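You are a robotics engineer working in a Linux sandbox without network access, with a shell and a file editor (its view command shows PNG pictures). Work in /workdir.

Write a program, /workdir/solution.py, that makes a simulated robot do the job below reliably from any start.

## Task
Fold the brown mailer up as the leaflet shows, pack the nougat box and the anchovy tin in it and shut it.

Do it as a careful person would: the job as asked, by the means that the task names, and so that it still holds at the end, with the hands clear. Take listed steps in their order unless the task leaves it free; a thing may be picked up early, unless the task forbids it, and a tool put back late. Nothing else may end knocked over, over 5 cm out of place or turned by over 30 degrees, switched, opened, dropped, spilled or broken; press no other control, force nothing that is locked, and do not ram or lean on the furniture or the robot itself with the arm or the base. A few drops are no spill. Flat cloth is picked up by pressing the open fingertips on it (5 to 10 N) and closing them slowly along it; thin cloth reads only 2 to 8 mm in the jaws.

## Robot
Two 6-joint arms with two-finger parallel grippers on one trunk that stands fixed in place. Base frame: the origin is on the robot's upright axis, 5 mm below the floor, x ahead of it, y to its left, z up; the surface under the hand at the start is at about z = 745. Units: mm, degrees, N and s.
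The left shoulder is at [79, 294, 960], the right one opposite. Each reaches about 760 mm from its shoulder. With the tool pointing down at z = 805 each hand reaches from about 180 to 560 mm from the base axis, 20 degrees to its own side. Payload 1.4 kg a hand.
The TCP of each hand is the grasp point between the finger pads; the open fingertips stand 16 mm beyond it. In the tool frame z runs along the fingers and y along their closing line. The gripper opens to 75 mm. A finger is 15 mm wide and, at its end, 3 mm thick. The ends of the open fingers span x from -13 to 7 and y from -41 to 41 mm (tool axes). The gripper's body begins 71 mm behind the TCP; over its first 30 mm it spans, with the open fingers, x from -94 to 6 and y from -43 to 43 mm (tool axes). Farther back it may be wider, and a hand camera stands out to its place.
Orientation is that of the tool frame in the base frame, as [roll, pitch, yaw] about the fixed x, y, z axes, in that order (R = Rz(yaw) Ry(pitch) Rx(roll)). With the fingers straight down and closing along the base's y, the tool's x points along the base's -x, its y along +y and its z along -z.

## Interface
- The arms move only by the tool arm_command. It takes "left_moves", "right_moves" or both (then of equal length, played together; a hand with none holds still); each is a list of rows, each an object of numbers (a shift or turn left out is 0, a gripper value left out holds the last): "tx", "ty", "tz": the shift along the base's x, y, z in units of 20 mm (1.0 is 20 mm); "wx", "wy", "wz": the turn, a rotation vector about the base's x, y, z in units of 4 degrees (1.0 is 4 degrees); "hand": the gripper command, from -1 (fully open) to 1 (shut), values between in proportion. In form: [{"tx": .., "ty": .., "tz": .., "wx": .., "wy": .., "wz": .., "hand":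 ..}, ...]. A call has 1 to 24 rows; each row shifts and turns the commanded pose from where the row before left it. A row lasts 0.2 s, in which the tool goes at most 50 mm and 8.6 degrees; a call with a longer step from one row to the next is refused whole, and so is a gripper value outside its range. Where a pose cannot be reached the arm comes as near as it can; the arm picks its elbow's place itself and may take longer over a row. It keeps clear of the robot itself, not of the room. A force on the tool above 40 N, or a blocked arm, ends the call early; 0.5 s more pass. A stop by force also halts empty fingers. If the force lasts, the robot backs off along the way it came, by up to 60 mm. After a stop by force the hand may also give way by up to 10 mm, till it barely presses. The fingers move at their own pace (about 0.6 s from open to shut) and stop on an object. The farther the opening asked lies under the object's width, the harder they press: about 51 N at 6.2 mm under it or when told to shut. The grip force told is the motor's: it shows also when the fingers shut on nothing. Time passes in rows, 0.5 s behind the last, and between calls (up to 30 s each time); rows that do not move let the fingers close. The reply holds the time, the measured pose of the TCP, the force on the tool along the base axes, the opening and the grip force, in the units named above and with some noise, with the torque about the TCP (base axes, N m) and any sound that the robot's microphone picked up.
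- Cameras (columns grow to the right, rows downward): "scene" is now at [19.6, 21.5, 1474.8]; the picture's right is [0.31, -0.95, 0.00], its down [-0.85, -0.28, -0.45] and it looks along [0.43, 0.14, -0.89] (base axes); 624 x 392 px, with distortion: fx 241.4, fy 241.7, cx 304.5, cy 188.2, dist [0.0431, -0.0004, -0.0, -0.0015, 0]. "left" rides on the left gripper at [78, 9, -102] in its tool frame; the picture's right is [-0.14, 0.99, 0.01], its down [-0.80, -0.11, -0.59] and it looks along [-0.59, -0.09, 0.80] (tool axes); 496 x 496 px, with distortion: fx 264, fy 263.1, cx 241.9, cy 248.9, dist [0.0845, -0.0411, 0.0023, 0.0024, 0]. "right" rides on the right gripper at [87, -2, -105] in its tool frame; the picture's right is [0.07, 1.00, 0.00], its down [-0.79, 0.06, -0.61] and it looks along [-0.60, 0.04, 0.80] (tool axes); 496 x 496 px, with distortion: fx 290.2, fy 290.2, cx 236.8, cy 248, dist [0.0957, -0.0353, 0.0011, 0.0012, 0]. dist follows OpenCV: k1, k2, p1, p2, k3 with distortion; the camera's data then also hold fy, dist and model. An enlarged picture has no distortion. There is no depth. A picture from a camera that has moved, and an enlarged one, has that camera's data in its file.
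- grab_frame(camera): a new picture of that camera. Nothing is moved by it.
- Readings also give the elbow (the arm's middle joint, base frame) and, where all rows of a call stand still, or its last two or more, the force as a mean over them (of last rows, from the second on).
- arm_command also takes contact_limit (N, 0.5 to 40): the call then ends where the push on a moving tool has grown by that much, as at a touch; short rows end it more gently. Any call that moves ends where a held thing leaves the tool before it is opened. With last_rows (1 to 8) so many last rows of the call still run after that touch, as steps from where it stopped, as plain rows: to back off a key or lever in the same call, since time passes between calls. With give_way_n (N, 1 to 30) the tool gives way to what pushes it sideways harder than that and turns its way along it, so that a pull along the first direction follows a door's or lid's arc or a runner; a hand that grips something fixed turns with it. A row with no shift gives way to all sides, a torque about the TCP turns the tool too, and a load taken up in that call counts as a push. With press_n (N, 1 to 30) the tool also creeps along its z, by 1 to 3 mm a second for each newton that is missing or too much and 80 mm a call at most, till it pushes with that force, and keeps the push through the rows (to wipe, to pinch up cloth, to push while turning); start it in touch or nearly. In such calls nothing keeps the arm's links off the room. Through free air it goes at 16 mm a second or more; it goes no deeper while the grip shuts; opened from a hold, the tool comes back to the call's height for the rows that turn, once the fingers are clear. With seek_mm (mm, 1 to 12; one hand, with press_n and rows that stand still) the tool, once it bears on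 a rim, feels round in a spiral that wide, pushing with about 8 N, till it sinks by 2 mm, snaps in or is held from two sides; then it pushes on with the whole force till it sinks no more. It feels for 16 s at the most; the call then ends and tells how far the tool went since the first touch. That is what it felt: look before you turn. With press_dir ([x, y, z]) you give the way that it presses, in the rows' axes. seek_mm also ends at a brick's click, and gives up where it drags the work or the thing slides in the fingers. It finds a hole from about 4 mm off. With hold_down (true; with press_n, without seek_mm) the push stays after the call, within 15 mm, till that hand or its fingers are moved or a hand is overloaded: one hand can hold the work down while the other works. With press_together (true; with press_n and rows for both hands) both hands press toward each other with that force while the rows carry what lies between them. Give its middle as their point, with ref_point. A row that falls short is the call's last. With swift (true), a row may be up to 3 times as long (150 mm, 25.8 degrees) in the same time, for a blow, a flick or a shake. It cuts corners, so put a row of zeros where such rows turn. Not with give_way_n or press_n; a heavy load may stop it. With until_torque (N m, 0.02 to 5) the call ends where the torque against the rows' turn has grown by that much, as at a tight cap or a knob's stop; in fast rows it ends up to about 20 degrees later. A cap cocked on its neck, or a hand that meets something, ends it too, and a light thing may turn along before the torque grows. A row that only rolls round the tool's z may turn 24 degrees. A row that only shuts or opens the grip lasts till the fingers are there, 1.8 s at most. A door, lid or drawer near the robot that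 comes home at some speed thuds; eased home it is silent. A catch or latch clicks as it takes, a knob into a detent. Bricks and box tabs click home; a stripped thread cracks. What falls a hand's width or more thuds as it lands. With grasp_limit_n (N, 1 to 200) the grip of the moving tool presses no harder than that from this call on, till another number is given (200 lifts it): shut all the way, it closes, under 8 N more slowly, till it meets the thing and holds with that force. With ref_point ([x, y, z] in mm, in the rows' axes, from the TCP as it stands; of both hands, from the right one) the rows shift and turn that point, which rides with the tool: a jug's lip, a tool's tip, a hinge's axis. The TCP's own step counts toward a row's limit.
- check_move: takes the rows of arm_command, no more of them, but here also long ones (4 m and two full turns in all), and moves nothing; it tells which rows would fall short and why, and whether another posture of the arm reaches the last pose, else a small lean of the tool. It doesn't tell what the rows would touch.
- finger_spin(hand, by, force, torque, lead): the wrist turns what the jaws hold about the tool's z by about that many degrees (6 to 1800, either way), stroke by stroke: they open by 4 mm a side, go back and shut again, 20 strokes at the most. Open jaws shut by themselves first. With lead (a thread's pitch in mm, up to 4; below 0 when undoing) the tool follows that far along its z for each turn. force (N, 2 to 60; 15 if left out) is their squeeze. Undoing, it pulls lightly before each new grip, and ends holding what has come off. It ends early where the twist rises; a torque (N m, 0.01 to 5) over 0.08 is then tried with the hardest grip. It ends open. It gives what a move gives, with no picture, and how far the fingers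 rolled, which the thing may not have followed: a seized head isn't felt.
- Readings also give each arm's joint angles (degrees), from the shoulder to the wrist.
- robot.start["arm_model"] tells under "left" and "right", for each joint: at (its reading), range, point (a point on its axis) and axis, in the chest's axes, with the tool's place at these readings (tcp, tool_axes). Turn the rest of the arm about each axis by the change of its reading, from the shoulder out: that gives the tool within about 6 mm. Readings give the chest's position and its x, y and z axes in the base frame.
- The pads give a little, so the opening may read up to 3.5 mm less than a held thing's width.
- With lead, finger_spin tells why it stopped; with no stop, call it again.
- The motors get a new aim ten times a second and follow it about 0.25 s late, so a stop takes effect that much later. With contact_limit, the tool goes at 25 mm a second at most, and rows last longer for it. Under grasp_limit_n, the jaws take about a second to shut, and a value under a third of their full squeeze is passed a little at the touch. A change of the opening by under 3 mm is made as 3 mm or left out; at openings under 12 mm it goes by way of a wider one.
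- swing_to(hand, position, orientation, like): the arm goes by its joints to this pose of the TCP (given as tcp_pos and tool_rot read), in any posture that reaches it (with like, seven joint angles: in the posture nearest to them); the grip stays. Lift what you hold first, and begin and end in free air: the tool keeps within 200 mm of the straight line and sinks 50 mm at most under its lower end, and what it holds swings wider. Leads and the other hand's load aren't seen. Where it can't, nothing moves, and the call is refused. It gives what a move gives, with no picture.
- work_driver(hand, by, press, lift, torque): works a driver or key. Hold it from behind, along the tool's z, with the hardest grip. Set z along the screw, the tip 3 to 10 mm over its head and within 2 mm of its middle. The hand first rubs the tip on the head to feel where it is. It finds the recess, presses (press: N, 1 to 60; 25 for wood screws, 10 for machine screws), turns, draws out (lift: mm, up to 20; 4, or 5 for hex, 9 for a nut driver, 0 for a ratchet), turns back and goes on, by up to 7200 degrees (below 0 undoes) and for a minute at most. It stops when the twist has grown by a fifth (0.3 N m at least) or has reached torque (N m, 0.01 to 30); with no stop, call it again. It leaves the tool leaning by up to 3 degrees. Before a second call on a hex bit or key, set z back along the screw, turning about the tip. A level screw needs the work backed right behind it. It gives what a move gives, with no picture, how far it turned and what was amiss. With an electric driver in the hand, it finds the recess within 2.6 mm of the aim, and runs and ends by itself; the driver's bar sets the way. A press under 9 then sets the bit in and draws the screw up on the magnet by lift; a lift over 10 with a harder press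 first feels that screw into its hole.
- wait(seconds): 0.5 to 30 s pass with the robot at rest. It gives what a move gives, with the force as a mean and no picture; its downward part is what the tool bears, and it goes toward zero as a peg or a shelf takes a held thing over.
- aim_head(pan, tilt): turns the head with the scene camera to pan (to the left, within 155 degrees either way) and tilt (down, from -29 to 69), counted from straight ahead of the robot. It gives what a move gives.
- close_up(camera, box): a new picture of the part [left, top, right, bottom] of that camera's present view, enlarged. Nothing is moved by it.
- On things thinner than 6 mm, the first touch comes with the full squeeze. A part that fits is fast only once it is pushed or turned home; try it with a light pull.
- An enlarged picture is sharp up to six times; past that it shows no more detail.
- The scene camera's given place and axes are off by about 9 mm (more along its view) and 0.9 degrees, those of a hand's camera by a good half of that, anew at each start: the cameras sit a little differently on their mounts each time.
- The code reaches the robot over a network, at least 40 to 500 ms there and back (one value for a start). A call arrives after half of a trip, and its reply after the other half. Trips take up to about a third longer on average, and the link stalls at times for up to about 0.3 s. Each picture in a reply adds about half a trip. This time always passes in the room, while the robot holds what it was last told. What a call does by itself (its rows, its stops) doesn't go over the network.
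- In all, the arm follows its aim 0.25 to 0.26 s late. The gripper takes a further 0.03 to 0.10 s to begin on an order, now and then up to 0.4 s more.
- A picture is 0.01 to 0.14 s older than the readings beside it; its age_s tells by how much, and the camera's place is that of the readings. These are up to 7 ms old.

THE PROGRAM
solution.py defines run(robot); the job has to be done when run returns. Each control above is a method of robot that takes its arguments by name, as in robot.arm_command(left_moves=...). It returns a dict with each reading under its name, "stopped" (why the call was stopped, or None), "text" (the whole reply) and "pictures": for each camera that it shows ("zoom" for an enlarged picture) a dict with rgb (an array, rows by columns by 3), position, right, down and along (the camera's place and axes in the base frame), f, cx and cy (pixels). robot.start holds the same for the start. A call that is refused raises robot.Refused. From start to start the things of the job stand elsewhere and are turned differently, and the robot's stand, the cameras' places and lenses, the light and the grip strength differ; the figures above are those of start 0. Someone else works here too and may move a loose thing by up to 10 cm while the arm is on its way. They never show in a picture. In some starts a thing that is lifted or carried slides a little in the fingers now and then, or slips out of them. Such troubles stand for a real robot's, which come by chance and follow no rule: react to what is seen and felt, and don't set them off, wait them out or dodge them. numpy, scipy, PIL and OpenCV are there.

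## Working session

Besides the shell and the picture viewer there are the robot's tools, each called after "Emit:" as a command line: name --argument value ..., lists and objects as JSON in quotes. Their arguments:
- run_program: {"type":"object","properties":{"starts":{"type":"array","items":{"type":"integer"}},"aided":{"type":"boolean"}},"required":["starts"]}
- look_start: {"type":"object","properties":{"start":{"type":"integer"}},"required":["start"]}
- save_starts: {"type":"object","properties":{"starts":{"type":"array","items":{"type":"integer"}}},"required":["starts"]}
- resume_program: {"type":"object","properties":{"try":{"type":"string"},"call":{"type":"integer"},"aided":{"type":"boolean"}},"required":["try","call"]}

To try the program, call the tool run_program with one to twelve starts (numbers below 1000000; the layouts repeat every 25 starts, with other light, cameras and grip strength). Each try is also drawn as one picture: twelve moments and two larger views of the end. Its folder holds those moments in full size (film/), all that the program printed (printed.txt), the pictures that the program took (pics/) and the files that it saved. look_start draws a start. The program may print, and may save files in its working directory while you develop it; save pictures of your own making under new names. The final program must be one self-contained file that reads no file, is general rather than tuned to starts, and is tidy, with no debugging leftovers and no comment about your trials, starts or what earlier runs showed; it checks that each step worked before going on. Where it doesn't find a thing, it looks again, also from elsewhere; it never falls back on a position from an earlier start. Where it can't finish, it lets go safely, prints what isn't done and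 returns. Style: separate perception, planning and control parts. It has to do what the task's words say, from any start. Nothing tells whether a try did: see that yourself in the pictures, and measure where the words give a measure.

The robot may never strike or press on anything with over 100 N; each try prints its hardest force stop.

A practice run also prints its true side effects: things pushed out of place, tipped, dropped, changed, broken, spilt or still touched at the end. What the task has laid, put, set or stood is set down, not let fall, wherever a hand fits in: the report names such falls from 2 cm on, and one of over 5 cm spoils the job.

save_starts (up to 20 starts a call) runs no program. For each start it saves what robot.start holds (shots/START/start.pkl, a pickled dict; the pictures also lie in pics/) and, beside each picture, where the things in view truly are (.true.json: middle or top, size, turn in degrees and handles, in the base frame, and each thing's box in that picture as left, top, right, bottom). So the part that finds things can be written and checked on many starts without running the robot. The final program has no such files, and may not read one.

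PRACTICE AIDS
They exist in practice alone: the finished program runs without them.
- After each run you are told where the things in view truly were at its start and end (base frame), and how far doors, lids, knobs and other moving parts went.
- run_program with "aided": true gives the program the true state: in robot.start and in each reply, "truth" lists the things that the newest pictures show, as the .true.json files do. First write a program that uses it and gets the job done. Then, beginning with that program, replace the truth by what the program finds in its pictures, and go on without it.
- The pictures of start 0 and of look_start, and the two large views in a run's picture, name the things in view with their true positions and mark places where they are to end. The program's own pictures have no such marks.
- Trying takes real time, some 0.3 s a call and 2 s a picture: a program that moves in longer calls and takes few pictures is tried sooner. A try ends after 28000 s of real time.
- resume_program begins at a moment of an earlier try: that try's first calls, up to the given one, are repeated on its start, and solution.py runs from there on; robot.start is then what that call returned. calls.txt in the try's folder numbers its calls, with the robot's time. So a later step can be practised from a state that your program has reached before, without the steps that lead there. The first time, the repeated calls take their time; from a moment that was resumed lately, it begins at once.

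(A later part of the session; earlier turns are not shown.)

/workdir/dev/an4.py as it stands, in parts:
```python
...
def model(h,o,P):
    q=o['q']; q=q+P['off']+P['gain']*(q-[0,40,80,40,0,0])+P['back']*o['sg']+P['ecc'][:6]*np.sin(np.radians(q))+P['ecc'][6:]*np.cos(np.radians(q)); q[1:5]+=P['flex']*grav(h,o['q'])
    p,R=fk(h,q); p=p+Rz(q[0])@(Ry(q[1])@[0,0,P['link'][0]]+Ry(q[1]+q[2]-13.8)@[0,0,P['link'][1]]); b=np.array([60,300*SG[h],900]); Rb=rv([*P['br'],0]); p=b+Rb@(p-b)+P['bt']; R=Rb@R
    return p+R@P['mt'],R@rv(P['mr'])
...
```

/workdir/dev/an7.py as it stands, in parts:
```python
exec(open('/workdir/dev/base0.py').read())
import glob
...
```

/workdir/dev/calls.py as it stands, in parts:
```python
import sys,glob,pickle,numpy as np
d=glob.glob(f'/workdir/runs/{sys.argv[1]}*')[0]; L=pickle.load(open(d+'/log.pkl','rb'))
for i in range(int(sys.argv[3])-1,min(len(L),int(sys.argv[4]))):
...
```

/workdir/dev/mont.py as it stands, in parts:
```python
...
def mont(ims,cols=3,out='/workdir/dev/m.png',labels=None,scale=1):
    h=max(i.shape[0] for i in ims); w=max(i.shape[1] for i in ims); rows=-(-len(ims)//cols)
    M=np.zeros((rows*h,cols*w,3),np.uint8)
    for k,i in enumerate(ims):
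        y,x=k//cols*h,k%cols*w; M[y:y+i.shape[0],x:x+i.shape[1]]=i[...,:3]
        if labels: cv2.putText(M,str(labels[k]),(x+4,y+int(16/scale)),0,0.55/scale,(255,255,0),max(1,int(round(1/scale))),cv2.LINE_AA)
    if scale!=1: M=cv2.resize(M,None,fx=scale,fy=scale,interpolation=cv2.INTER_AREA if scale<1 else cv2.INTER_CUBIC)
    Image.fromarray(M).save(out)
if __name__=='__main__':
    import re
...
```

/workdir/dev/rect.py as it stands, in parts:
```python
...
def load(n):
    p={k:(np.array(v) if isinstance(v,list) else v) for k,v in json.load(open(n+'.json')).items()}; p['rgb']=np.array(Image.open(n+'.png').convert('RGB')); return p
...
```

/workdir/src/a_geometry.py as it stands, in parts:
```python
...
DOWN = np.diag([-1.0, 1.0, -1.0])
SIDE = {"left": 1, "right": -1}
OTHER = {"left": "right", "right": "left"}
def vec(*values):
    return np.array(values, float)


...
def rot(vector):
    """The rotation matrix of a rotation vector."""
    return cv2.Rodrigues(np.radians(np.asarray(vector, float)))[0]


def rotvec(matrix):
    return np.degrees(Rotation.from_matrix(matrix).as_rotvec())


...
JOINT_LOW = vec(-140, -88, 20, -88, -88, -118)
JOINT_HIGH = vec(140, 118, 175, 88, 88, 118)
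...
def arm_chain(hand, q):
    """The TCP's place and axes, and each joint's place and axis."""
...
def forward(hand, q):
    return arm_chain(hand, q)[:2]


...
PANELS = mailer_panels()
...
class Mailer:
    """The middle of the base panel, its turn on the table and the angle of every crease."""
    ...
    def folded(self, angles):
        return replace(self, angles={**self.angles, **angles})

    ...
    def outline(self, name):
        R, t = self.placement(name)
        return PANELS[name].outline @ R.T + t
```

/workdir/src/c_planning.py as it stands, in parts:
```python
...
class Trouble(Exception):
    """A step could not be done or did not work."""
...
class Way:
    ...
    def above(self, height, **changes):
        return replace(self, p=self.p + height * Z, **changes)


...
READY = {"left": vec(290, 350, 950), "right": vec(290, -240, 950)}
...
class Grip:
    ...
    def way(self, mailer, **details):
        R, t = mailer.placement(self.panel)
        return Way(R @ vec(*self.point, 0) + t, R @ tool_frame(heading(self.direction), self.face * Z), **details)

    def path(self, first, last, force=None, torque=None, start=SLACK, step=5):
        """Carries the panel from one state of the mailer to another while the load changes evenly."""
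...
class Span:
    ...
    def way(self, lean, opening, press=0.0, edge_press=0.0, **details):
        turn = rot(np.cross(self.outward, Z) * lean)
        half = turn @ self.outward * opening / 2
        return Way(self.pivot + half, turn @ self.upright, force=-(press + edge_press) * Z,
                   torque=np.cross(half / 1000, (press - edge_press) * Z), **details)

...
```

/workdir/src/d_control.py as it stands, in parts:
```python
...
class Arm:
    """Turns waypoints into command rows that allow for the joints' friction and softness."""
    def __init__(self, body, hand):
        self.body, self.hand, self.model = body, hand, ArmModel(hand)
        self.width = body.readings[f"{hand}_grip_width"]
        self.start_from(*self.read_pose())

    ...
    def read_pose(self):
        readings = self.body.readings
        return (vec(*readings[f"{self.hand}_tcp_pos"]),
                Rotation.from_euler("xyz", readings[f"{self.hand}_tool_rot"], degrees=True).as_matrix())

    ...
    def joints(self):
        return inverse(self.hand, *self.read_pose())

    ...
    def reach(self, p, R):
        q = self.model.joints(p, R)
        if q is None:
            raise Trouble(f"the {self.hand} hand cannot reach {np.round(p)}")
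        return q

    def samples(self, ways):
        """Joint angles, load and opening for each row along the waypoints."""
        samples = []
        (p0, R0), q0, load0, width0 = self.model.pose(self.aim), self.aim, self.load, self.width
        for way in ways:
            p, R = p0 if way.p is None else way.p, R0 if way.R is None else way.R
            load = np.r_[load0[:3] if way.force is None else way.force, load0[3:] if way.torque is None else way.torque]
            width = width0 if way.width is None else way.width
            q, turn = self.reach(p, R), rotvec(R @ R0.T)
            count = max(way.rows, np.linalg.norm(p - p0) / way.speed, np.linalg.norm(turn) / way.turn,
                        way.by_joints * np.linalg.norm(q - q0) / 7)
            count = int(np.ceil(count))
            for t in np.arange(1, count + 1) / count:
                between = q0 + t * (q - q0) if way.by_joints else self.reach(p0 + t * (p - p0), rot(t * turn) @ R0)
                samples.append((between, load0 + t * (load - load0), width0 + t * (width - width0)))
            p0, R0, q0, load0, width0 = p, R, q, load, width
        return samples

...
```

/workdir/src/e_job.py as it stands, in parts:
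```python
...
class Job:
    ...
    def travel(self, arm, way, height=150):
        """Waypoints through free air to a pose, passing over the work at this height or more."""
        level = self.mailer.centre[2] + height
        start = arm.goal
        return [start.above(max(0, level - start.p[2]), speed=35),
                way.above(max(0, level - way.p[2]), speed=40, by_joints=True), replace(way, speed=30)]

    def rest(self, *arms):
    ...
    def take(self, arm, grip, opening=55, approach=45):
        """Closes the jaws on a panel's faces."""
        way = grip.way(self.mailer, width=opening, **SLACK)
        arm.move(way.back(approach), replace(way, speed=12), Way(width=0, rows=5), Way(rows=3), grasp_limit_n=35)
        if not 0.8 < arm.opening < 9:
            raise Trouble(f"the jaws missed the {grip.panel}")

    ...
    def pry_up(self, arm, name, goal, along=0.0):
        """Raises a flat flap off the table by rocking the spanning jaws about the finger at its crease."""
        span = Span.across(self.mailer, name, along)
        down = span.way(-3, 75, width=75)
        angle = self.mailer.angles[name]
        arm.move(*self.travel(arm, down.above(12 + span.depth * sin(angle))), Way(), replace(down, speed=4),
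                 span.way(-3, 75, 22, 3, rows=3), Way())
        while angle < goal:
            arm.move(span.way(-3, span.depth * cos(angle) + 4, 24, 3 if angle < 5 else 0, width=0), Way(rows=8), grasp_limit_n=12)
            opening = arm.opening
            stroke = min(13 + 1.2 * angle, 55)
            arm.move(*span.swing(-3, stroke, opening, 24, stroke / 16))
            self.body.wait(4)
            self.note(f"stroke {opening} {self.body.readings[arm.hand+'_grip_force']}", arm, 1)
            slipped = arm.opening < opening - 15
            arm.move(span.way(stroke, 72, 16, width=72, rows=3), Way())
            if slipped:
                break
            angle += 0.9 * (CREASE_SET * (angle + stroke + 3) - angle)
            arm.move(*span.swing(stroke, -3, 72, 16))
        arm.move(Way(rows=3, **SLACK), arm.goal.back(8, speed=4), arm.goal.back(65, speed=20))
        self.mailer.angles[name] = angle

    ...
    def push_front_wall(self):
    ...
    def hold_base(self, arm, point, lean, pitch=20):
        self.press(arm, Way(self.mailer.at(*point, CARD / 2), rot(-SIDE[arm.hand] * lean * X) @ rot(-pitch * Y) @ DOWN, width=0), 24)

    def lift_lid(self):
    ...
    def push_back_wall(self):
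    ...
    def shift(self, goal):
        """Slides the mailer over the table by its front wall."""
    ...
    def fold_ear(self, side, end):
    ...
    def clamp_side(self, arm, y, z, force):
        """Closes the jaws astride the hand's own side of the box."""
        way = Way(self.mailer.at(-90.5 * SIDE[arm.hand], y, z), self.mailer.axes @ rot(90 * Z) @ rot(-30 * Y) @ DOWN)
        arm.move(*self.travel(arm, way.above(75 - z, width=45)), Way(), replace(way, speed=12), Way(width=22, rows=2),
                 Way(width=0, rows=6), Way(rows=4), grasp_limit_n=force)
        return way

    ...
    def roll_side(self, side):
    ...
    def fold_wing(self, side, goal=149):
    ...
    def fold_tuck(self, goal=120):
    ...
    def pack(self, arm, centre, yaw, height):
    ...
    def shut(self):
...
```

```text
truly, at the start (base frame, mm): brown mailer middle [470.0, 102.0, 736.0], turned 143.0 degrees; nougat box middle [298.0, -346.0, 743.0], turned 99.0 degrees; brown mailer inside top [468.0, 99.0, 737.0], turned 143.0 degrees; anchovy tin middle [515.0, 331.0, 744.0], turned 19.0 degrees; brown mailer tuck flap middle [322.0, -95.0, 736.0], turned to -0.0 degrees (shut 90.0, open 0.0); brown mailer right lid wing middle [286.0, 30.0, 736.0], turned to 0.0 degrees (shut 90.0, open 0.0); brown mailer lid middle [370.0, -32.0, 736.0], turned to -0.0 degrees (shut 90.0, open 0.0); brown mailer left lid wing middle [453.0, -95.0, 736.0], turned to 0.0 degrees (shut 90.0, open 0.0); brown mailer right back ear middle [329.0, 104.0, 736.0], turned to -0.0 degrees (shut 90.0, open 0.0); brown mailer back wall middle [419.0, 34.0, 736.0], turned to -0.0 degrees (shut 90.0, open 0.0); steel barrel middle [496.0, 750.0, 780.0], turned -131.0 degrees; piston middle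 [421.0, 810.0, 758.0], turned -97.0 degrees; brown mailer left back ear middle [511.0, -32.0, 736.0], turned to 0.0 degrees (shut 90.0, open 0.0); brown mailer right outer wall middle [371.0, 177.0, 736.0], turned to -0.0 degrees (shut 90.0, open 0.0); brown mailer right wall top middle [344.0, 197.0, 736.0], turned to 0.0 degrees (shut 90.0, open 0.0); brown mailer right inner wall middle [317.0, 217.0, 736.0], turned to 0.0 degrees (shut 90.0, open 0.0)
truly, at the end (base frame, mm): brown mailer middle [470.0, 102.0, 736.0], turned 143.0 degrees; nougat box middle [298.0, -346.0, 743.0], turned 99.0 degrees; brown mailer inside top [468.0, 99.0, 737.0], turned 143.0 degrees; anchovy tin middle [515.0, 331.0, 744.0], turned 19.0 degrees; brown mailer right inner wall middle [317.0, 217.0, 736.0], turned to 0.0 degrees (shut 90.0, open 0.0); mailer leaflet middle [511.0, -433.0, 867.0], turned -119.0 degrees; brown mailer right wall top middle [344.0, 197.0, 736.0], turned to 0.0 degrees (shut 90.0, open 0.0); brown mailer right front ear middle [429.0, 237.0, 736.0], turned to -0.0 degrees (shut 90.0, open 0.0); brown mailer right outer wall middle [371.0, 177.0, 736.0], turned to -0.0 degrees (shut 90.0, open 0.0); brown mailer right back ear middle [329.0, 104.0, 736.0], turned to -0.0 degrees (shut 90.0, open 0.0); brown mailer tuck flap middle [322.0, -95.0, 736.0], turned to -0.0 degrees (shut 90.0, open 0.0); brown mailer right lid wing middle [286.0, 30.0, 736.0], turned to 0.0 degrees (shut 90.0, open 0.0); brown mailer front wall middle [521.0, 170.0, 736.0], turned to 0.0 degrees (shut 90.0, open 0.0); brown mailer left lid wing middle [453.0, -95.0, 736.0], turned to 0.0 degrees (shut 90.0, open 0.0)
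truly, parts that move: brown mailer tuck flap turns from 90 (shut) to 0 (open) degrees: -0 at the start, -0 to -0 on the way, -0 at the end; brown mailer right lid wing turns from 90 (shut) to 0 (open) degrees: 0 at the start, 0 to 0 on the way, 0 at the end; brown mailer lid turns from 90 (shut) to 0 (open) degrees: -0 at the start, -0 to -0 on the way, -0 at the end; brown mailer left lid wing turns from 90 (shut) to 0 (open) degrees: 0 at the start, 0 to 0 on the way, 0 at the end; brown mailer right back ear turns from 90 (shut) to 0 (open) degrees: -0 at the start, -0 to -0 on the way, -0 at the end; brown mailer back wall turns from 90 (shut) to 0 (open) degrees: -0 at the start, -0 to -0 on the way, -0 at the end; brown mailer left back ear turns from 90 (shut) to 0 (open) degrees: 0 at the start, 0 to 0 on the way, 0 at the end; brown mailer right outer wall turns from 90 (shut) to 0 (open) degrees: -0 at the start, -0 to -0 on the way, -0 at the end

start 40: the program ran to its end; ended at 5 s after 9 calls; force stops 0; side effects: none; picture: runs/056_start40/film.png
truly, at the start (base frame, mm): brown mailer middle [458.0, -8.0, 744.0], turned 35.0 degrees; nougat box middle [466.0, 341.0, 751.0], turned -27.0 degrees; brown mailer inside top [456.0, -5.0, 746.0], turned 35.0 degrees; anchovy tin middle [422.0, -328.0, 753.0], turned -137.0 degrees; brown mailer left front ear middle [413.0, -141.0, 744.0], turned to -0.0 degrees (shut 90.0, open 0.0); brown mailer left inner wall middle [302.0, -118.0, 744.0], turned to 0.0 degrees (shut 90.0, open 0.0); brown mailer left wall top middle [329.0, -99.0, 744.0], turned to 0.0 degrees (shut 90.0, open 0.0); brown mailer left outer wall middle [357.0, -79.0, 744.0], turned to -0.0 degrees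 (shut 90.0, open 0.0); brown mailer left back ear middle [318.0, -5.0, 744.0], turned to 0.0 degrees (shut 90.0, open 0.0); brown mailer front wall middle [507.0, -77.0, 744.0], turned to 0.0 degrees (shut 90.0, open 0.0); brown mailer left lid wing middle [276.0, 69.0, 744.0], turned to 0.0 degrees (shut 90.0, open 0.0); brown mailer tuck flap middle [316.0, 194.0, 744.0], turned to -0.0 degrees (shut 90.0, open 0.0); brown mailer lid middle [362.0, 129.0, 744.0], turned to -0.0 degrees (shut 90.0, open 0.0); brown mailer back wall middle [410.0, 61.0, 744.0], turned to -0.0 degrees (shut 90.0, open 0.0); brown mailer right lid wing middle [447.0, 189.0, 744.0], turned to 0.0 degrees (shut 90.0, open 0.0); brown mailer right front ear middle [599.0, -10.0, 744.0], turned to -0.0 degrees (shut 90.0, open 0.0)
truly, at the end (base frame, mm): brown mailer middle [458.0, -8.0, 744.0], turned 35.0 degrees; nougat box middle [466.0, 341.0, 751.0], turned -27.0 degrees; brown mailer inside top [456.0, -5.0, 746.0], turned 35.0 degrees; anchovy tin middle [422.0, -328.0, 753.0], turned -137.0 degrees; brown mailer tuck flap middle [316.0, 194.0, 744.0], turned to -0.0 degrees (shut 90.0, open 0.0); brown mailer left inner wall middle [302.0, -118.0, 744.0], turned to 0.0 degrees (shut 90.0, open 0.0); steel barrel middle [380.0, 701.0, 788.0], turned -122.0 degrees; brown mailer lid middle [362.0, 129.0, 744.0], turned to -0.0 degrees (shut 90.0, open 0.0); brown mailer right lid wing middle [447.0, 189.0, 744.0], turned to 0.0 degrees (shut 90.0, open 0.0); piston middle [246.0, 736.0, 765.0], turned -131.0 degrees; brown mailer left wall top middle [329.0, -99.0, 744.0], turned to 0.0 degrees (shut 90.0, open 0.0); brown mailer left front ear middle [413.0, -141.0, 744.0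], turned to -0.0 degrees (shut 90.0, open 0.0); mailer leaflet middle [595.0, -476.0, 875.0], turned -105.0 degrees; brown mailer left lid wing middle [276.0, 69.0, 744.0], turned to 0.0 degrees (shut 90.0, open 0.0); brown mailer left outer wall middle [357.0, -79.0, 744.0], turned to -0.0 degrees (shut 90.0, open 0.0)
truly, parts that move: brown mailer left front ear turns from 90 (shut) to 0 (open) degrees: -0 at the start, -0 to -0 on the way, -0 at the end; brown mailer left inner wall turns from 90 (shut) to 0 (open) degrees: 0 at the start, 0 to 0 on the way, 0 at the end; brown mailer left wall top turns from 90 (shut) to 0 (open) degrees: 0 at the start, 0 to 0 on the way, 0 at the end; brown mailer left outer wall turns from 90 (shut) to 0 (open) degrees: -0 at the start, -0 to -0 on the way, -0 at the end; brown mailer left back ear turns from 90 (shut) to 0 (open) degrees: 0 at the start, 0 to 0 on the way, 0 at the end; brown mailer front wall turns from 90 (shut) to 0 (open) degrees: 0 at the start, 0 to 0 on the way, 0 at the end; brown mailer left lid wing turns from 90 (shut) to 0 (open) degrees: 0 at the start, 0 to 0 on the way, 0 at the end; brown mailer tuck flap turns from 90 (shut) to 0 (open) degrees: -0 at the start, -0 to -0 on the way, -0 at the end

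start 43: the program ran to its end; ended at 8 s after 9 calls; force stops 0; side effects: none; picture: runs/056_start43/film.png
truly, at the start (base frame, mm): brown mailer middle [464.0, 137.0, 747.0], turned -78.0 degrees; nougat box middle [536.0, 508.0, 754.0], turned 24.0 degrees; brown mailer inside top [468.0, 138.0, 749.0], turned -78.0 degrees; anchovy tin middle [457.0, -228.0, 756.0], turned -164.0 degrees; brown mailer right front ear middle [406.0, 8.0, 747.0], turned to -0.0 degrees (shut 90.0, open 0.0); brown mailer front wall middle [382.0, 120.0, 747.0], turned to 0.0 degrees (shut 90.0, open 0.0); brown mailer right wall top middle [496.0, -18.0, 747.0], turned to -0.0 degrees (shut 90.0, open 0.0); brown mailer right outer wall middle [489.0, 15.0, 747.0], turned to -0.0 degrees (shut 90.0, open 0.0); brown mailer right inner wall middle [503.0, -50.0, 747.0], turned to 0.0 degrees (shut 90.0, open 0.0); steel barrel middle [365.0, 768.0, 795.0], turned -85.0 degrees; brown mailer left inner wall middle [425.0, 324.0, 747.0], turned to 0.0 degrees (shut 90.0, open 0.0); brown mailer left front ear middle [359.0, 231.0, 747.0], turned to -0.0 degrees (shut 90.0, open 0.0); piston middle [286.0, 803.0, 772.0], turned -51.0 degrees; brown mailer left wall top middle [432.0, 291.0, 747.0], turned to 0.0 degrees (shut 90.0, open 0.0); brown mailer right back ear middle [569.0, 43.0, 747.0], turned to -0.0 degrees (shut 90.0, open 0.0); brown mailer left outer wall middle [439.0, 258.0, 747.0], turned to -0.0 degrees (shut 90.0, open 0.0)
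truly, at the end (base frame, mm): brown mailer middle [464.0, 137.0, 747.0], turned -78.0 degrees; nougat box middle [536.0, 508.0, 754.0], turned 24.0 degrees; brown mailer inside top [468.0, 138.0, 749.0], turned -78.0 degrees; anchovy tin middle [457.0, -228.0, 756.0], turned -164.0 degrees; brown mailer left front ear middle [359.0, 231.0, 747.0], turned to -0.0 degrees (shut 90.0, open 0.0); brown mailer left inner wall middle [425.0, 324.0, 747.0], turned to 0.0 degrees (shut 90.0, open 0.0); brown mailer left wall top middle [432.0, 291.0, 747.0], turned to 0.0 degrees (shut 90.0, open 0.0); brown mailer left outer wall middle [439.0, 258.0, 747.0], turned to -0.0 degrees (shut 90.0, open 0.0); brown mailer front wall middle [382.0, 120.0, 747.0], turned to 0.0 degrees (shut 90.0, open 0.0); brown mailer left back ear middle [522.0, 265.0, 747.0], turned to 0.0 degrees (shut 90.0, open 0.0); steel barrel middle [365.0, 768.0, 795.0], turned -85.0 degrees
truly, parts that move: brown mailer right front ear turns from 90 (shut) to 0 (open) degrees: -0 at the start, -0 to -0 on the way, -0 at the end; brown mailer front wall turns from 90 (shut) to 0 (open) degrees: 0 at the start, 0 to 0 on the way, 0 at the end; brown mailer right wall top turns from 90 (shut) to 0 (open) degrees: -0 at the start, -0 to -0 on the way, -0 at the end; brown mailer right outer wall turns from 90 (shut) to 0 (open) degrees: -0 at the start, -0 to -0 on the way, -0 at the end; brown mailer right inner wall turns from 90 (shut) to 0 (open) degrees: 0 at the start, 0 to 0 on the way, 0 at the end; brown mailer left inner wall turns from 90 (shut) to 0 (open) degrees: 0 at the start, 0 to 0 on the way, 0 at the end; brown mailer left front ear turns from 90 (shut) to 0 (open) degrees: -0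 at the start, -0 to -0 on the way, -0 at the end; brown mailer left wall top turns from 90 (shut) to 0 (open) degrees: 0 at the start, 0 to 0 on the way, 0 at the end
```

```bash
cd /workdir && cat > dev/lib.py <<'E'
import sys,glob,pickle,time,os
sys.path.insert(0,'/workdir/dev'); from mont import mont
for _f in sorted(glob.glob('/workdir/src/*.py')): exec(compile(open(_f).read(),_f,'exec'))
np.set_printoptions(precision=1, suppress=True, linewidth=220)
def logs(r): return {int(d.split('start')[-1]):pickle.load(open(d+'/log.pkl','rb')) for d in sorted(glob.glob(f'/workdir/runs/{r}*'))}
def pics(L): return {e['pic']['tag']:e for e in L if 'pic' in e}
def truth(L):
    T={}
    for e in L:
        for t in e.get('truth') or []: T[t['name'].replace('brown mailer ','').replace(' flap','')]=t
    return T
E
python3 - <<'P'
exec(open('dev/lib.py').read())
def proj(p,X):
    X=np.atleast_2d(X)-p['position']; z=X@p['along']; x=X@p['right']/z; y=X@p['down']/z
    if 'dist' in p:
        k1,k2,p1,p2,k3=p['dist']; r2=x*x+y*y; k=1+k1*r2+k2*r2*r2
        x,y=x*k+2*p1*x*y+p2*(r2+2*x*x),y*k+p1*(r2+2*y*y)+2*p2*x*y
    return np.c_[p['cx']+p['f']*x,p['cy']+p.get('fy',p['f'])*y]
ims=[];lab=[]
for s,L in logs('056').items():
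    T=truth(L); P=pics(L); p=P['scene']['pic']
    print(s,[ (n[:3],T[n]['size']) for n in('brown mailer','nougat box','anchovy tin','mailer leaflet') if n in T],round(p['f']),p['position'])
    gx,gy=np.meshgrid(np.arange(950,50,-2.5),np.arange(800,-800,-2.5),indexing='ij'); u=proj(p,np.c_[gx.ravel(),gy.ravel(),np.full(gx.size,T['brown mailer']['centre'][2])]).reshape(*gx.shape,2).astype('f4')
    im=cv2.remap(p['rgb'],u[...,0],u[...,1],cv2.INTER_LINEAR)
    M=Mailer(vec(405,90,0),0)
    for n in PANELS: o=M.outline(n); cv2.polylines(im,[np.c_[(800-o[:,1])/2.5,(950-o[:,0])/2.5].astype('i4')],True,(0,255,0))
    ims.append(im); lab.append(s)
mont(ims,3,labels=lab); print(T['brown mailer'],T['lid'] if 'lid' in T else '',truth(logs('056')[40])['mailer leaflet'])
P
```

```text
26 [('bro', [186.0, 108.0, 3.0]), ('nou', [135.0, 50.0, 17.0]), ('anc', [101.0, 47.0, 19.0])] 293 [  24.1    6.1 1476. ]
27 [('bro', [186.0, 108.0, 3.0]), ('nou', [135.0, 50.0, 17.0]), ('anc', [105.0, 49.0, 19.0])] 308 [  24.     6.1 1475.9]
28 [('bro', [186.0, 108.0, 3.0]), ('nou', [135.0, 50.0, 17.0]), ('anc', [95.0, 44.0, 20.0]), ('mai', [420.0, 193.0, 265.0])] 243 [  24.1    6.3 1476. ]
29 [('bro', [186.0, 108.0, 3.0]), ('nou', [135.0, 50.0, 17.0]), ('anc', [98.0, 46.0, 22.0])] 291 [  24.1    6.2 1476.1]
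30 [('bro', [186.0, 108.0, 3.0]), ('nou', [135.0, 50.0, 17.0]), ('anc', [106.0, 50.0, 19.0])] 253 [  24.1    6.1 1476.1]
31 [('bro', [186.0, 108.0, 3.0]), ('nou', [135.0, 50.0, 17.0]), ('anc', [105.0, 49.0, 19.0])] 230 [  24.1    6.2 1476. ]
32 [('bro', [186.0, 108.0, 3.0]), ('nou', [135.0, 50.0, 17.0]), ('anc', [95.0, 45.0, 20.0])] 277 [  23.9    6.1 1475.9]
35 [('bro', [186.0, 108.0, 3.0]), ('nou', [135.0, 50.0, 17.0]), ('anc', [105.0, 49.0, 19.0]), ('mai', [420.0, 193.0, 265.0])] 234 [  23.9    6.1 1475.9]
37 [('bro', [186.0, 108.0, 3.0]), ('nou', [135.0, 50.0, 17.0]), ('anc', [103.0, 48.0, 20.0]), ('mai', [420.0, 193.0, 265.0])] 308 [  23.9    6.1 1475.9]
38 [('bro', [186.0, 108.0, 3.0]), ('nou', [135.0, 50.0, 17.0]), ('anc', [104.0, 49.0, 20.0]), ('mai', [420.0, 193.0, 265.0])] 298 [  24.     6.  1475.9]
40 [('bro', [186.0, 108.0, 3.0]), ('nou', [135.0, 50.0, 17.0]), ('anc', [98.0, 46.0, 21.0]), ('mai', [420.0, 193.0, 265.0])] 265 [  24.1    6.1 1476.1]
43 [('bro', [186.0, 108.0, 3.0]), ('nou', [135.0, 50.0, 17.0]), ('anc', [93.0, 43.0, 21.0])] 239 [  24.1    6.1 1476. ]
{'name': 'brown mailer', 'centre': [464.0, 137.0, 747.0], 'size': [186.0, 108.0, 3.0], 'yaw': -78.0, 'tilt': 0, 'foot_top_z': [746.0, 749.0]}  {'name': 'mailer leaflet', 'centre': [595.0, -476.0, 875.0], 'size': [420.0, 193.0, 265.0], 'yaw': -105.0, 'tilt': 0, 'foot_top_z': [743.0, 1008.0]}
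```

View /workdir/dev/m.png

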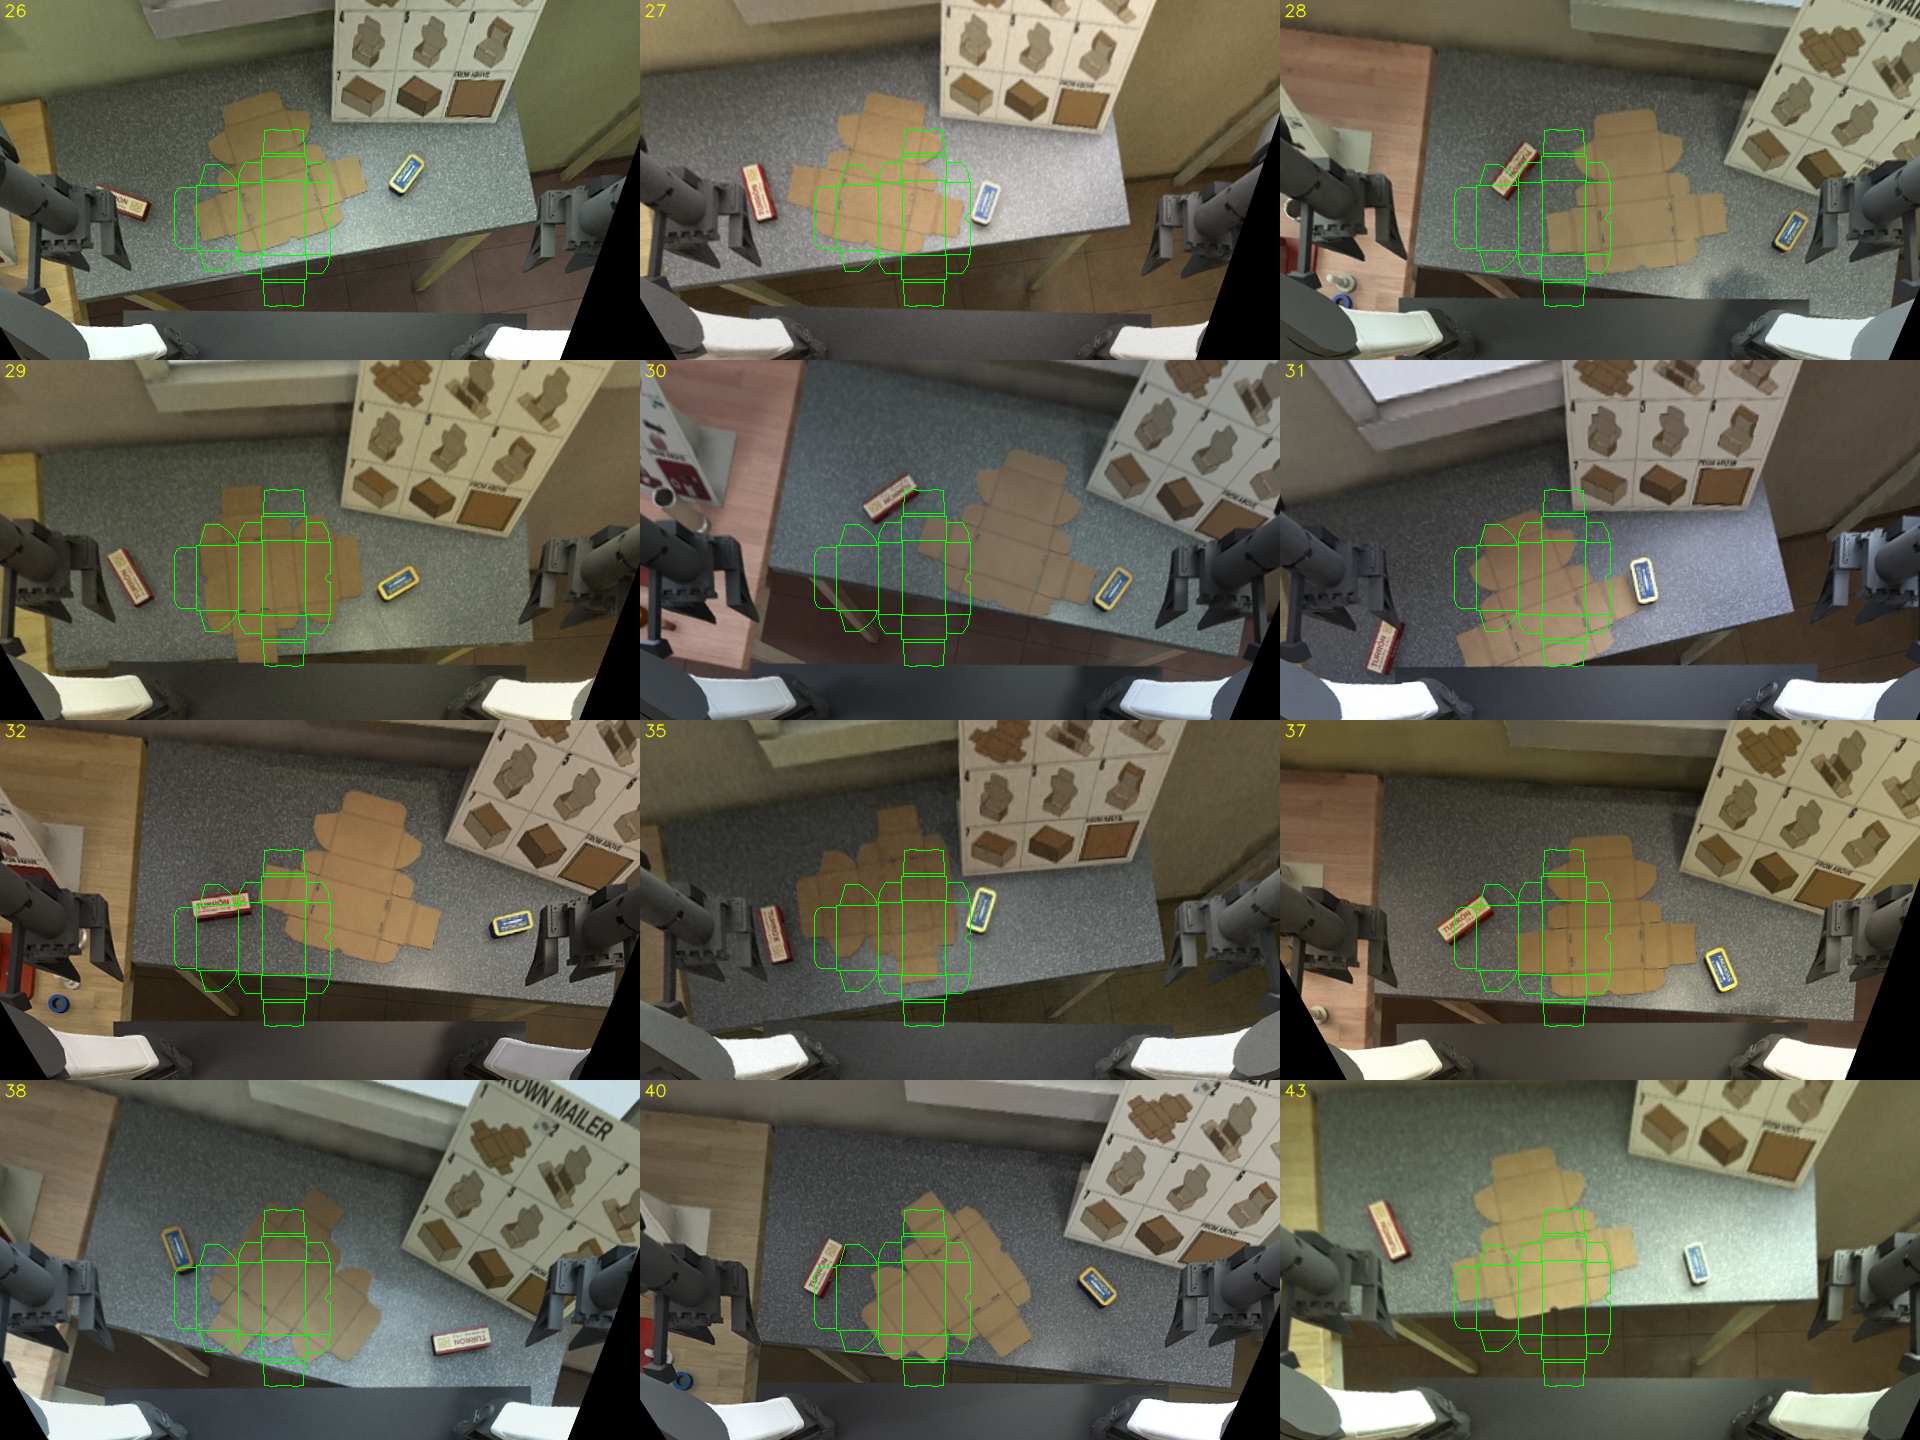

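```bash
cd /workdir && python3 - <<'P'
import re
s=open('src/e_job.py').read()
s=s.replace('''        start = arm.goal
        return [start.above(max(0, level - start.p[2]), speed=35),
                way.above(max(0, level - way.p[2]), speed=40, by_joints=True), replace(way, speed=30)]
''','''        return [replace(arm.aloft(arm.goal, level), speed=35), replace(arm.aloft(way, level), speed=40, by_joints=True),
                replace(way, speed=30)]
''')
open('src/e_job.py','w').write(s)
s=open('src/d_control.py').read()
s=s.replace('''    def samples(self, ways):''','''    def aloft(self, way, level):
        """The pose raised to a level, and drawn toward the ready pose as far as the arm's reach demands."""
        turn = rotvec(DOWN @ way.R.T)
        for t in np.linspace(0, 1, 41):
            raised = replace(way, p=vec(*(way.p + t * (READY[self.hand] - way.p))[:2], max(level, way.p[2])), R=rot(t * turn) @ way.R)
            if self.model.joints(raised.p, raised.R) is not None:
                return raised
        raise Trouble(f"the {self.hand} hand cannot get above {np.round(way.p)}")

    def samples(self, ways):''')
open('src/d_control.py','w').write(s)
P
cat > dev/feas.py <<'E'
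exec(open('/workdir/dev/lib.py').read())
HAND=[(x,y,-88,19) for x in(-78,-54,-30,-6) for y in(-26,0,26)]+[(-44,0,z,30) for z in(-120,-150,-180)]+[(82,0,-130,20),(40,0,-130,10)]
H=np.array(HAND,float); RAD=np.r_[H[:,3],38,35,40]
def spheres(h,q):
    p,R,J=arm_chain(h,q); R4=rot([0,0,q[0]])@rot([0,q[1]+q[2]+q[3]-180,0])
    return np.vstack([p+(H[:,:3]+[0,0,16])@R.T,J[4][0]+R4@[73,0,-10],J[4][0]+R4@[30,0,0],J[3][0]])
class FB(Body):
    def __init__(s):
        s.readings={}
        for h in SIDE: s.put(h,READY[h],DOWN); s.readings[h+'_grip_width']=75; s.readings[h+'_grip_force']=0
        s.arms={h:Arm(s,h) for h in SIDE}; s.gap=99; s.margin=(99,); s.pts=[]
    def put(s,h,p,R): s.readings[h+'_tcp_pos']=p; s.readings[h+'_tool_rot']=Rotation.from_matrix(R).as_euler('xyz',degrees=True)
    def call(s,*a,**k): pass
    def move(s,plans,**k):
        for a,ways in plans.items():
            for w in ways:
                g=a.goal; p=g.p if w.p is None else w.p; a.aim=q=a.reach(p,g.R if w.R is None else w.R); s.put(a.hand,*forward(a.hand,q))
                if w.width is not None: s.readings[a.hand+'_grip_width']=max(55 if k.get('grasp_limit_n',99)<15 else 3,w.width)
                m=np.minimum(q-JOINT_LOW,JOINT_HIGH-q)
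                if w.speed<35: s.margin=min(s.margin,(m.min(),a.hand[0]+str(m.argmin())))
                s.pts.append(spheres(a.hand,q))
                if len(plans)==1: s.gap=min(s.gap,(np.linalg.norm(s.pts[-1][:,None]-spheres(OTHER[a.hand],s.arms[OTHER[a.hand]].aim),axis=2)-RAD[:,None]-RAD).min())
Job.note=Job.trace=lambda *a,**k:None
def mk(x,y,yaw,ang={}):
    j=Job.__new__(Job); j.body=FB(); j.left,j.right=j.body.arms['left'],j.body.arms['right']; j.mailer=Mailer(vec(x,y,742),yaw).folded(ang); return j
W={'front wall':88,'back wall':88,'lid':-35}
OPS={'A':[('p',{},lambda j:j.pry_up(j.left,'front wall',15,along=35)),('f',{},lambda j:(j.hold_base(j.left,(-30,38),35),j.push_front_wall())),('t',{},lambda j:j.pry_up(j.left,'tuck',26)),
  ('l',{'tuck':26},lambda j:(j.hold_base(j.right,(-20,-10),12),j.lift_lid())),('b',{'back wall':50},lambda j:(j.hold_base(j.right,(-20,-10),12),j.push_back_wall())),('s',W,lambda j:j.shift(j.mailer))],
 'B':[('s',W,lambda j:j.shift(j.mailer))]+[o for s in SIDE for o in[('e',{**W,**{n:-35 for n in PANELS if 'ear' in n}},lambda j,s=s:(j.hold_base(j.body.arms[OTHER[s]],(0,5),20,28),j.fold_ear(s,'front'),j.fold_ear(s,'back'))),('r',W,lambda j,s=s:j.roll_side(s)),('w',W,lambda j,s=s:(j.clamp_side(j.body.arms[OTHER[s]],-5,20,35),j.fold_wing(s)))]],
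 'C':[('s',W,lambda j:j.shift(j.mailer)),('t',W,lambda j:(j.hold_base(j.right,(0,-15),12),j.fold_tuck())),('c',{**W,'lid':-59,'tuck':67},lambda j:j.shut()),('R',W,lambda j:j.pack(j.right,(308,-323),109,0)),('L',W,lambda j:j.pack(j.left,(308,323),109,0))]}
def test(st,x,y,yaw):
    out=''
    for n,ang,f in OPS[st]:
        j=mk(x,y,yaw,ang)
        try:
            f(j); b=j.body
            if b.margin[0]<5: out+=n+b.margin[1][1]
            elif b.gap<4: out+=n+'g'
        except Trouble: out+=n+'!'
    return out or '.'
if __name__=='__main__':
    st=sys.argv[1]
    for yaw in eval(sys.argv[2]):
        Ys=eval(sys.argv[4]); print(st,'yaw',yaw,list(Ys))
        for x in eval(sys.argv[3]): print(x,' '.join('%-8s'%test(st,x,y,yaw) for y in Ys))
E
time python3 dev/feas.py A '(-30,-15,0,15)' '(340,370,400,430,460,490)' '(200,150,100,50,0,-50,-100)'
```

```text
A yaw -30 [200, 150, 100, 50, 0, -50, -100]
340 l!b!     l!b!     f!l3b!   f!b!     f!       pgf!     pgf!sg  
370 l!b!     l!b!     f!l!b!   f!b!     f!b3     pgf!     pgf!sg  
400 l!b!     l!b!     f!l!b!   f!l3b!   f!b!     pgf!b!   p!f!sg  
430 l!b!     l!b!     f3l!b!   f!l!b!   f!l!b!   pgf!b!   p!f!b!s!
460 t!l!b!   t!l!b!   t2l!b!   f3t2l!b! f!t!l!b! f!t!l!b! p!f3t!b!s!
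490 t!l!b!   t!l!b!   t!l!b!   t!l!b!   f3t!l!b! p!t!l!b!s! p!t!l!b!s!
A yaw -15 [200, 150, 100, 50, 0, -50, -100]
340 l!b!     f!b!     f!       f!       f!       pgf!     p!f!sg  
370 l!b!     b!       f!       f!       f!       pgf!     p!sg    
400 l!b!     b!       .        f3       f3       pg       p!s!    
430 l!b!     b!       b!       .        .        p!       p!s!    
460 l!b!     l!b!     b!       .        .        p!s!     p!s!    
490 l!b!     l!b!     b!       b!       p!       p!s!     p!t!s!  
A yaw 0 [200, 150, 100, 50, 0, -50, -100]
340 .        .        .        .        .        pgsg     p!sg    
370 .        .        .        .        pg       pg       p!s!    
400 .        .        .        .        .        p!       p!s!    
430 l2b2     .        .        .        .        p!       p!s!    
460 l!b!     .        .        .        p!       p!s!     p!s!    
490 l!b!     .        .        .        p!s!     p!s!     p!t3s!  
A yaw 15 [200, 150, 100, 50, 0, -50, -100]
340 .        .        b3       b3       pgl!b!   p!l!b!sg p!l!b!s2
370 .        .        .        .        l2       p!l!b2   p!l!b!s!
400 .        .        .        .        .        p!l2     p!l!s!  
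430 .        .        .        .        p!       p!s!     p!s!    
460 l!b!     .        .        .        p!       p!s!     p!s!    
490 l!b!     .        .        p!       p!s!     p!s!     p!t3s!  
real	0m28.903s
user	0m29.008s
sys	0m0.065s
```

```bash
cd /workdir && python3 dev/feas.py B '(-90,)' '(340,370,400,430,460,490)' '(120,80,40,0,-40,-80)';  python3 dev/feas.py C '(-15,0,)' '(340,370,400,430,460,490)' '(120,80,40,0,-40,-80)'
```

```text
B yaw -90 [120, 80, 40, 0, -40, -80]
340 ege!     ege!rg   egrgrg   rgrg     rgegrg   e!rgeg  
370 ege!     ege5     rg       rgrg     rg       e5eg    
400 ege5     .        .        .        .        .       
430 e5       .        .        .        .        .       
460 e!       .        .        .        .        .       
490 e!e!     e!e!     e!e!     e!e!     e!e!     s!e!e!  
C yaw -15 [120, 80, 40, 0, -40, -80]
340 R3       R3       c2       c!       c!       sgc2    
370 R3       R3       .        .        .        sgL3    
400 R!       R3       R3       .        .        sgL3    
430 R!       R3       R3       R3       L3       s!L3    
460 R!       R!       R3       R3       R3L3     s!L!    
490 c3R!     R!       R!L3     R3L3     s!R3L!   s!R3L!  
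C yaw 0 [120, 80, 40, 0, -40, -80]
340 R3       tgR3     tg       tg       tg       sgtgL3  
370 R3       R3       tg       tg       tg       sgL3    
400 R!       R3       R3       .        L3       s!L3    
430 R!       R3       R3       .        L3       s!L3    
460 R!       R!       R3       R3L3     s!       s!L!    
490 R!       R!       R!       s!R3     s!R3L!   s!L!    
```

```bash
cd /workdir && python3 - <<'P'
exec(open('dev/lib.py').read())
A=pics(logs('041')[16]); B=pics(logs('055')[16]); C=pics(logs('005')[0])
print({k:(v.tolist() if hasattr(v,'tolist') else v) for k,v in C['left3']['pic'].items() if k!='rgb'})
z=lambda im,x,y:cv2.resize(im[y:y+210,x:x+280],None,fx=3,fy=3,interpolation=cv2.INTER_CUBIC)
mont([z(A['s_ears']['pic']['rgb'],160,160),z(B['s_wingr']['pic']['rgb'],140,160),z(B['s_tuck']['pic']['rgb'],180,160),np.hstack([cv2.resize(C[k]['pic']['rgb'],(420,420)) for k in('left3','right8')])],2)
P
```

```text
{'position': [403.5, 240.1, 918.9], 'right': [0.1035, 0.8932, -0.4375], 'down': [0.9013, 0.1017, 0.421], 'along': [0.4206, -0.4379, -0.7946], 'f': 264.0, 'cx': 241.9, 'cy': 248.9, 'fy': 263.1, 'dist': [0.0845, -0.0411, 0.0023, 0.0024, 0.0], 'model': 'radial', 'age_s': 0.013, 'cam': 'left', 'tag': 'left3'}
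```

View /workdir/dev/m.png

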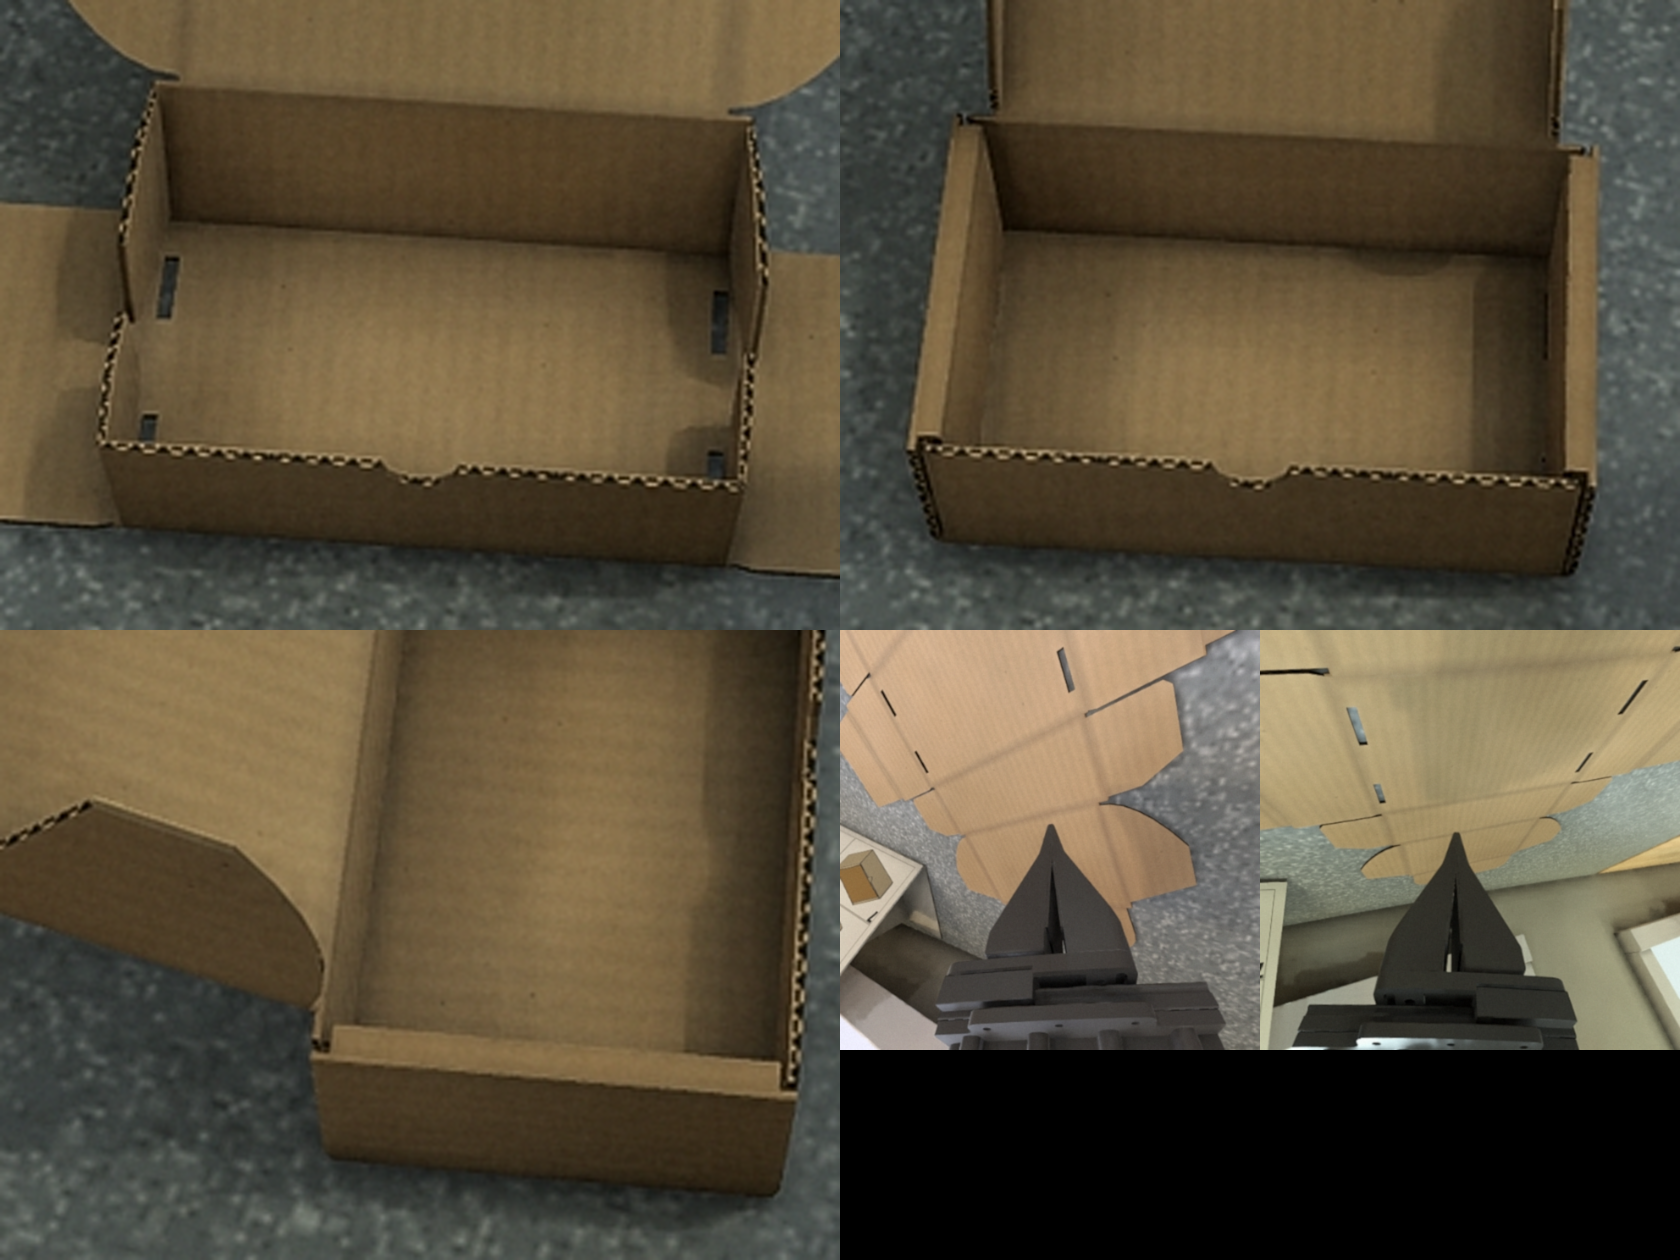

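```bash
cd /workdir && python3 - <<'P'
exec(open('dev/lib.py').read())
ims=[]
for s,L in logs('056').items():
    P=pics(L)
    for k in('nougat box','anchovy tin'): im=P[k]['pic']['rgb']; ims.append(cv2.resize(im[:,118:506],(200,200),interpolation=cv2.INTER_AREA))
print(np.array([np.r_[e['pic']['position'],np.array(e['pic']['along'])*1000] for e in pics(logs('055')[16]).values() if e['pic']['cam']=='scene']))
mont(ims,8)
P
```

```text
[[  24.1    6.1 1476.1  468.3   40.8 -882.6]
 [  24.1    6.1 1476.1  468.3   40.8 -882.6]
 [  24.1    6.1 1476.1  468.3   40.8 -882.6]
 [  24.1    6.1 1476.1  468.3   40.8 -882.6]
 [  24.1    6.1 1476.1  468.3   40.8 -882.6]
 [  24.1    6.1 1476.1  468.3   40.8 -882.6]
 [  24.     6.1 1476.1  468.4   40.8 -882.6]
 [  24.1    6.1 1476.1  468.3   40.8 -882.6]]
```

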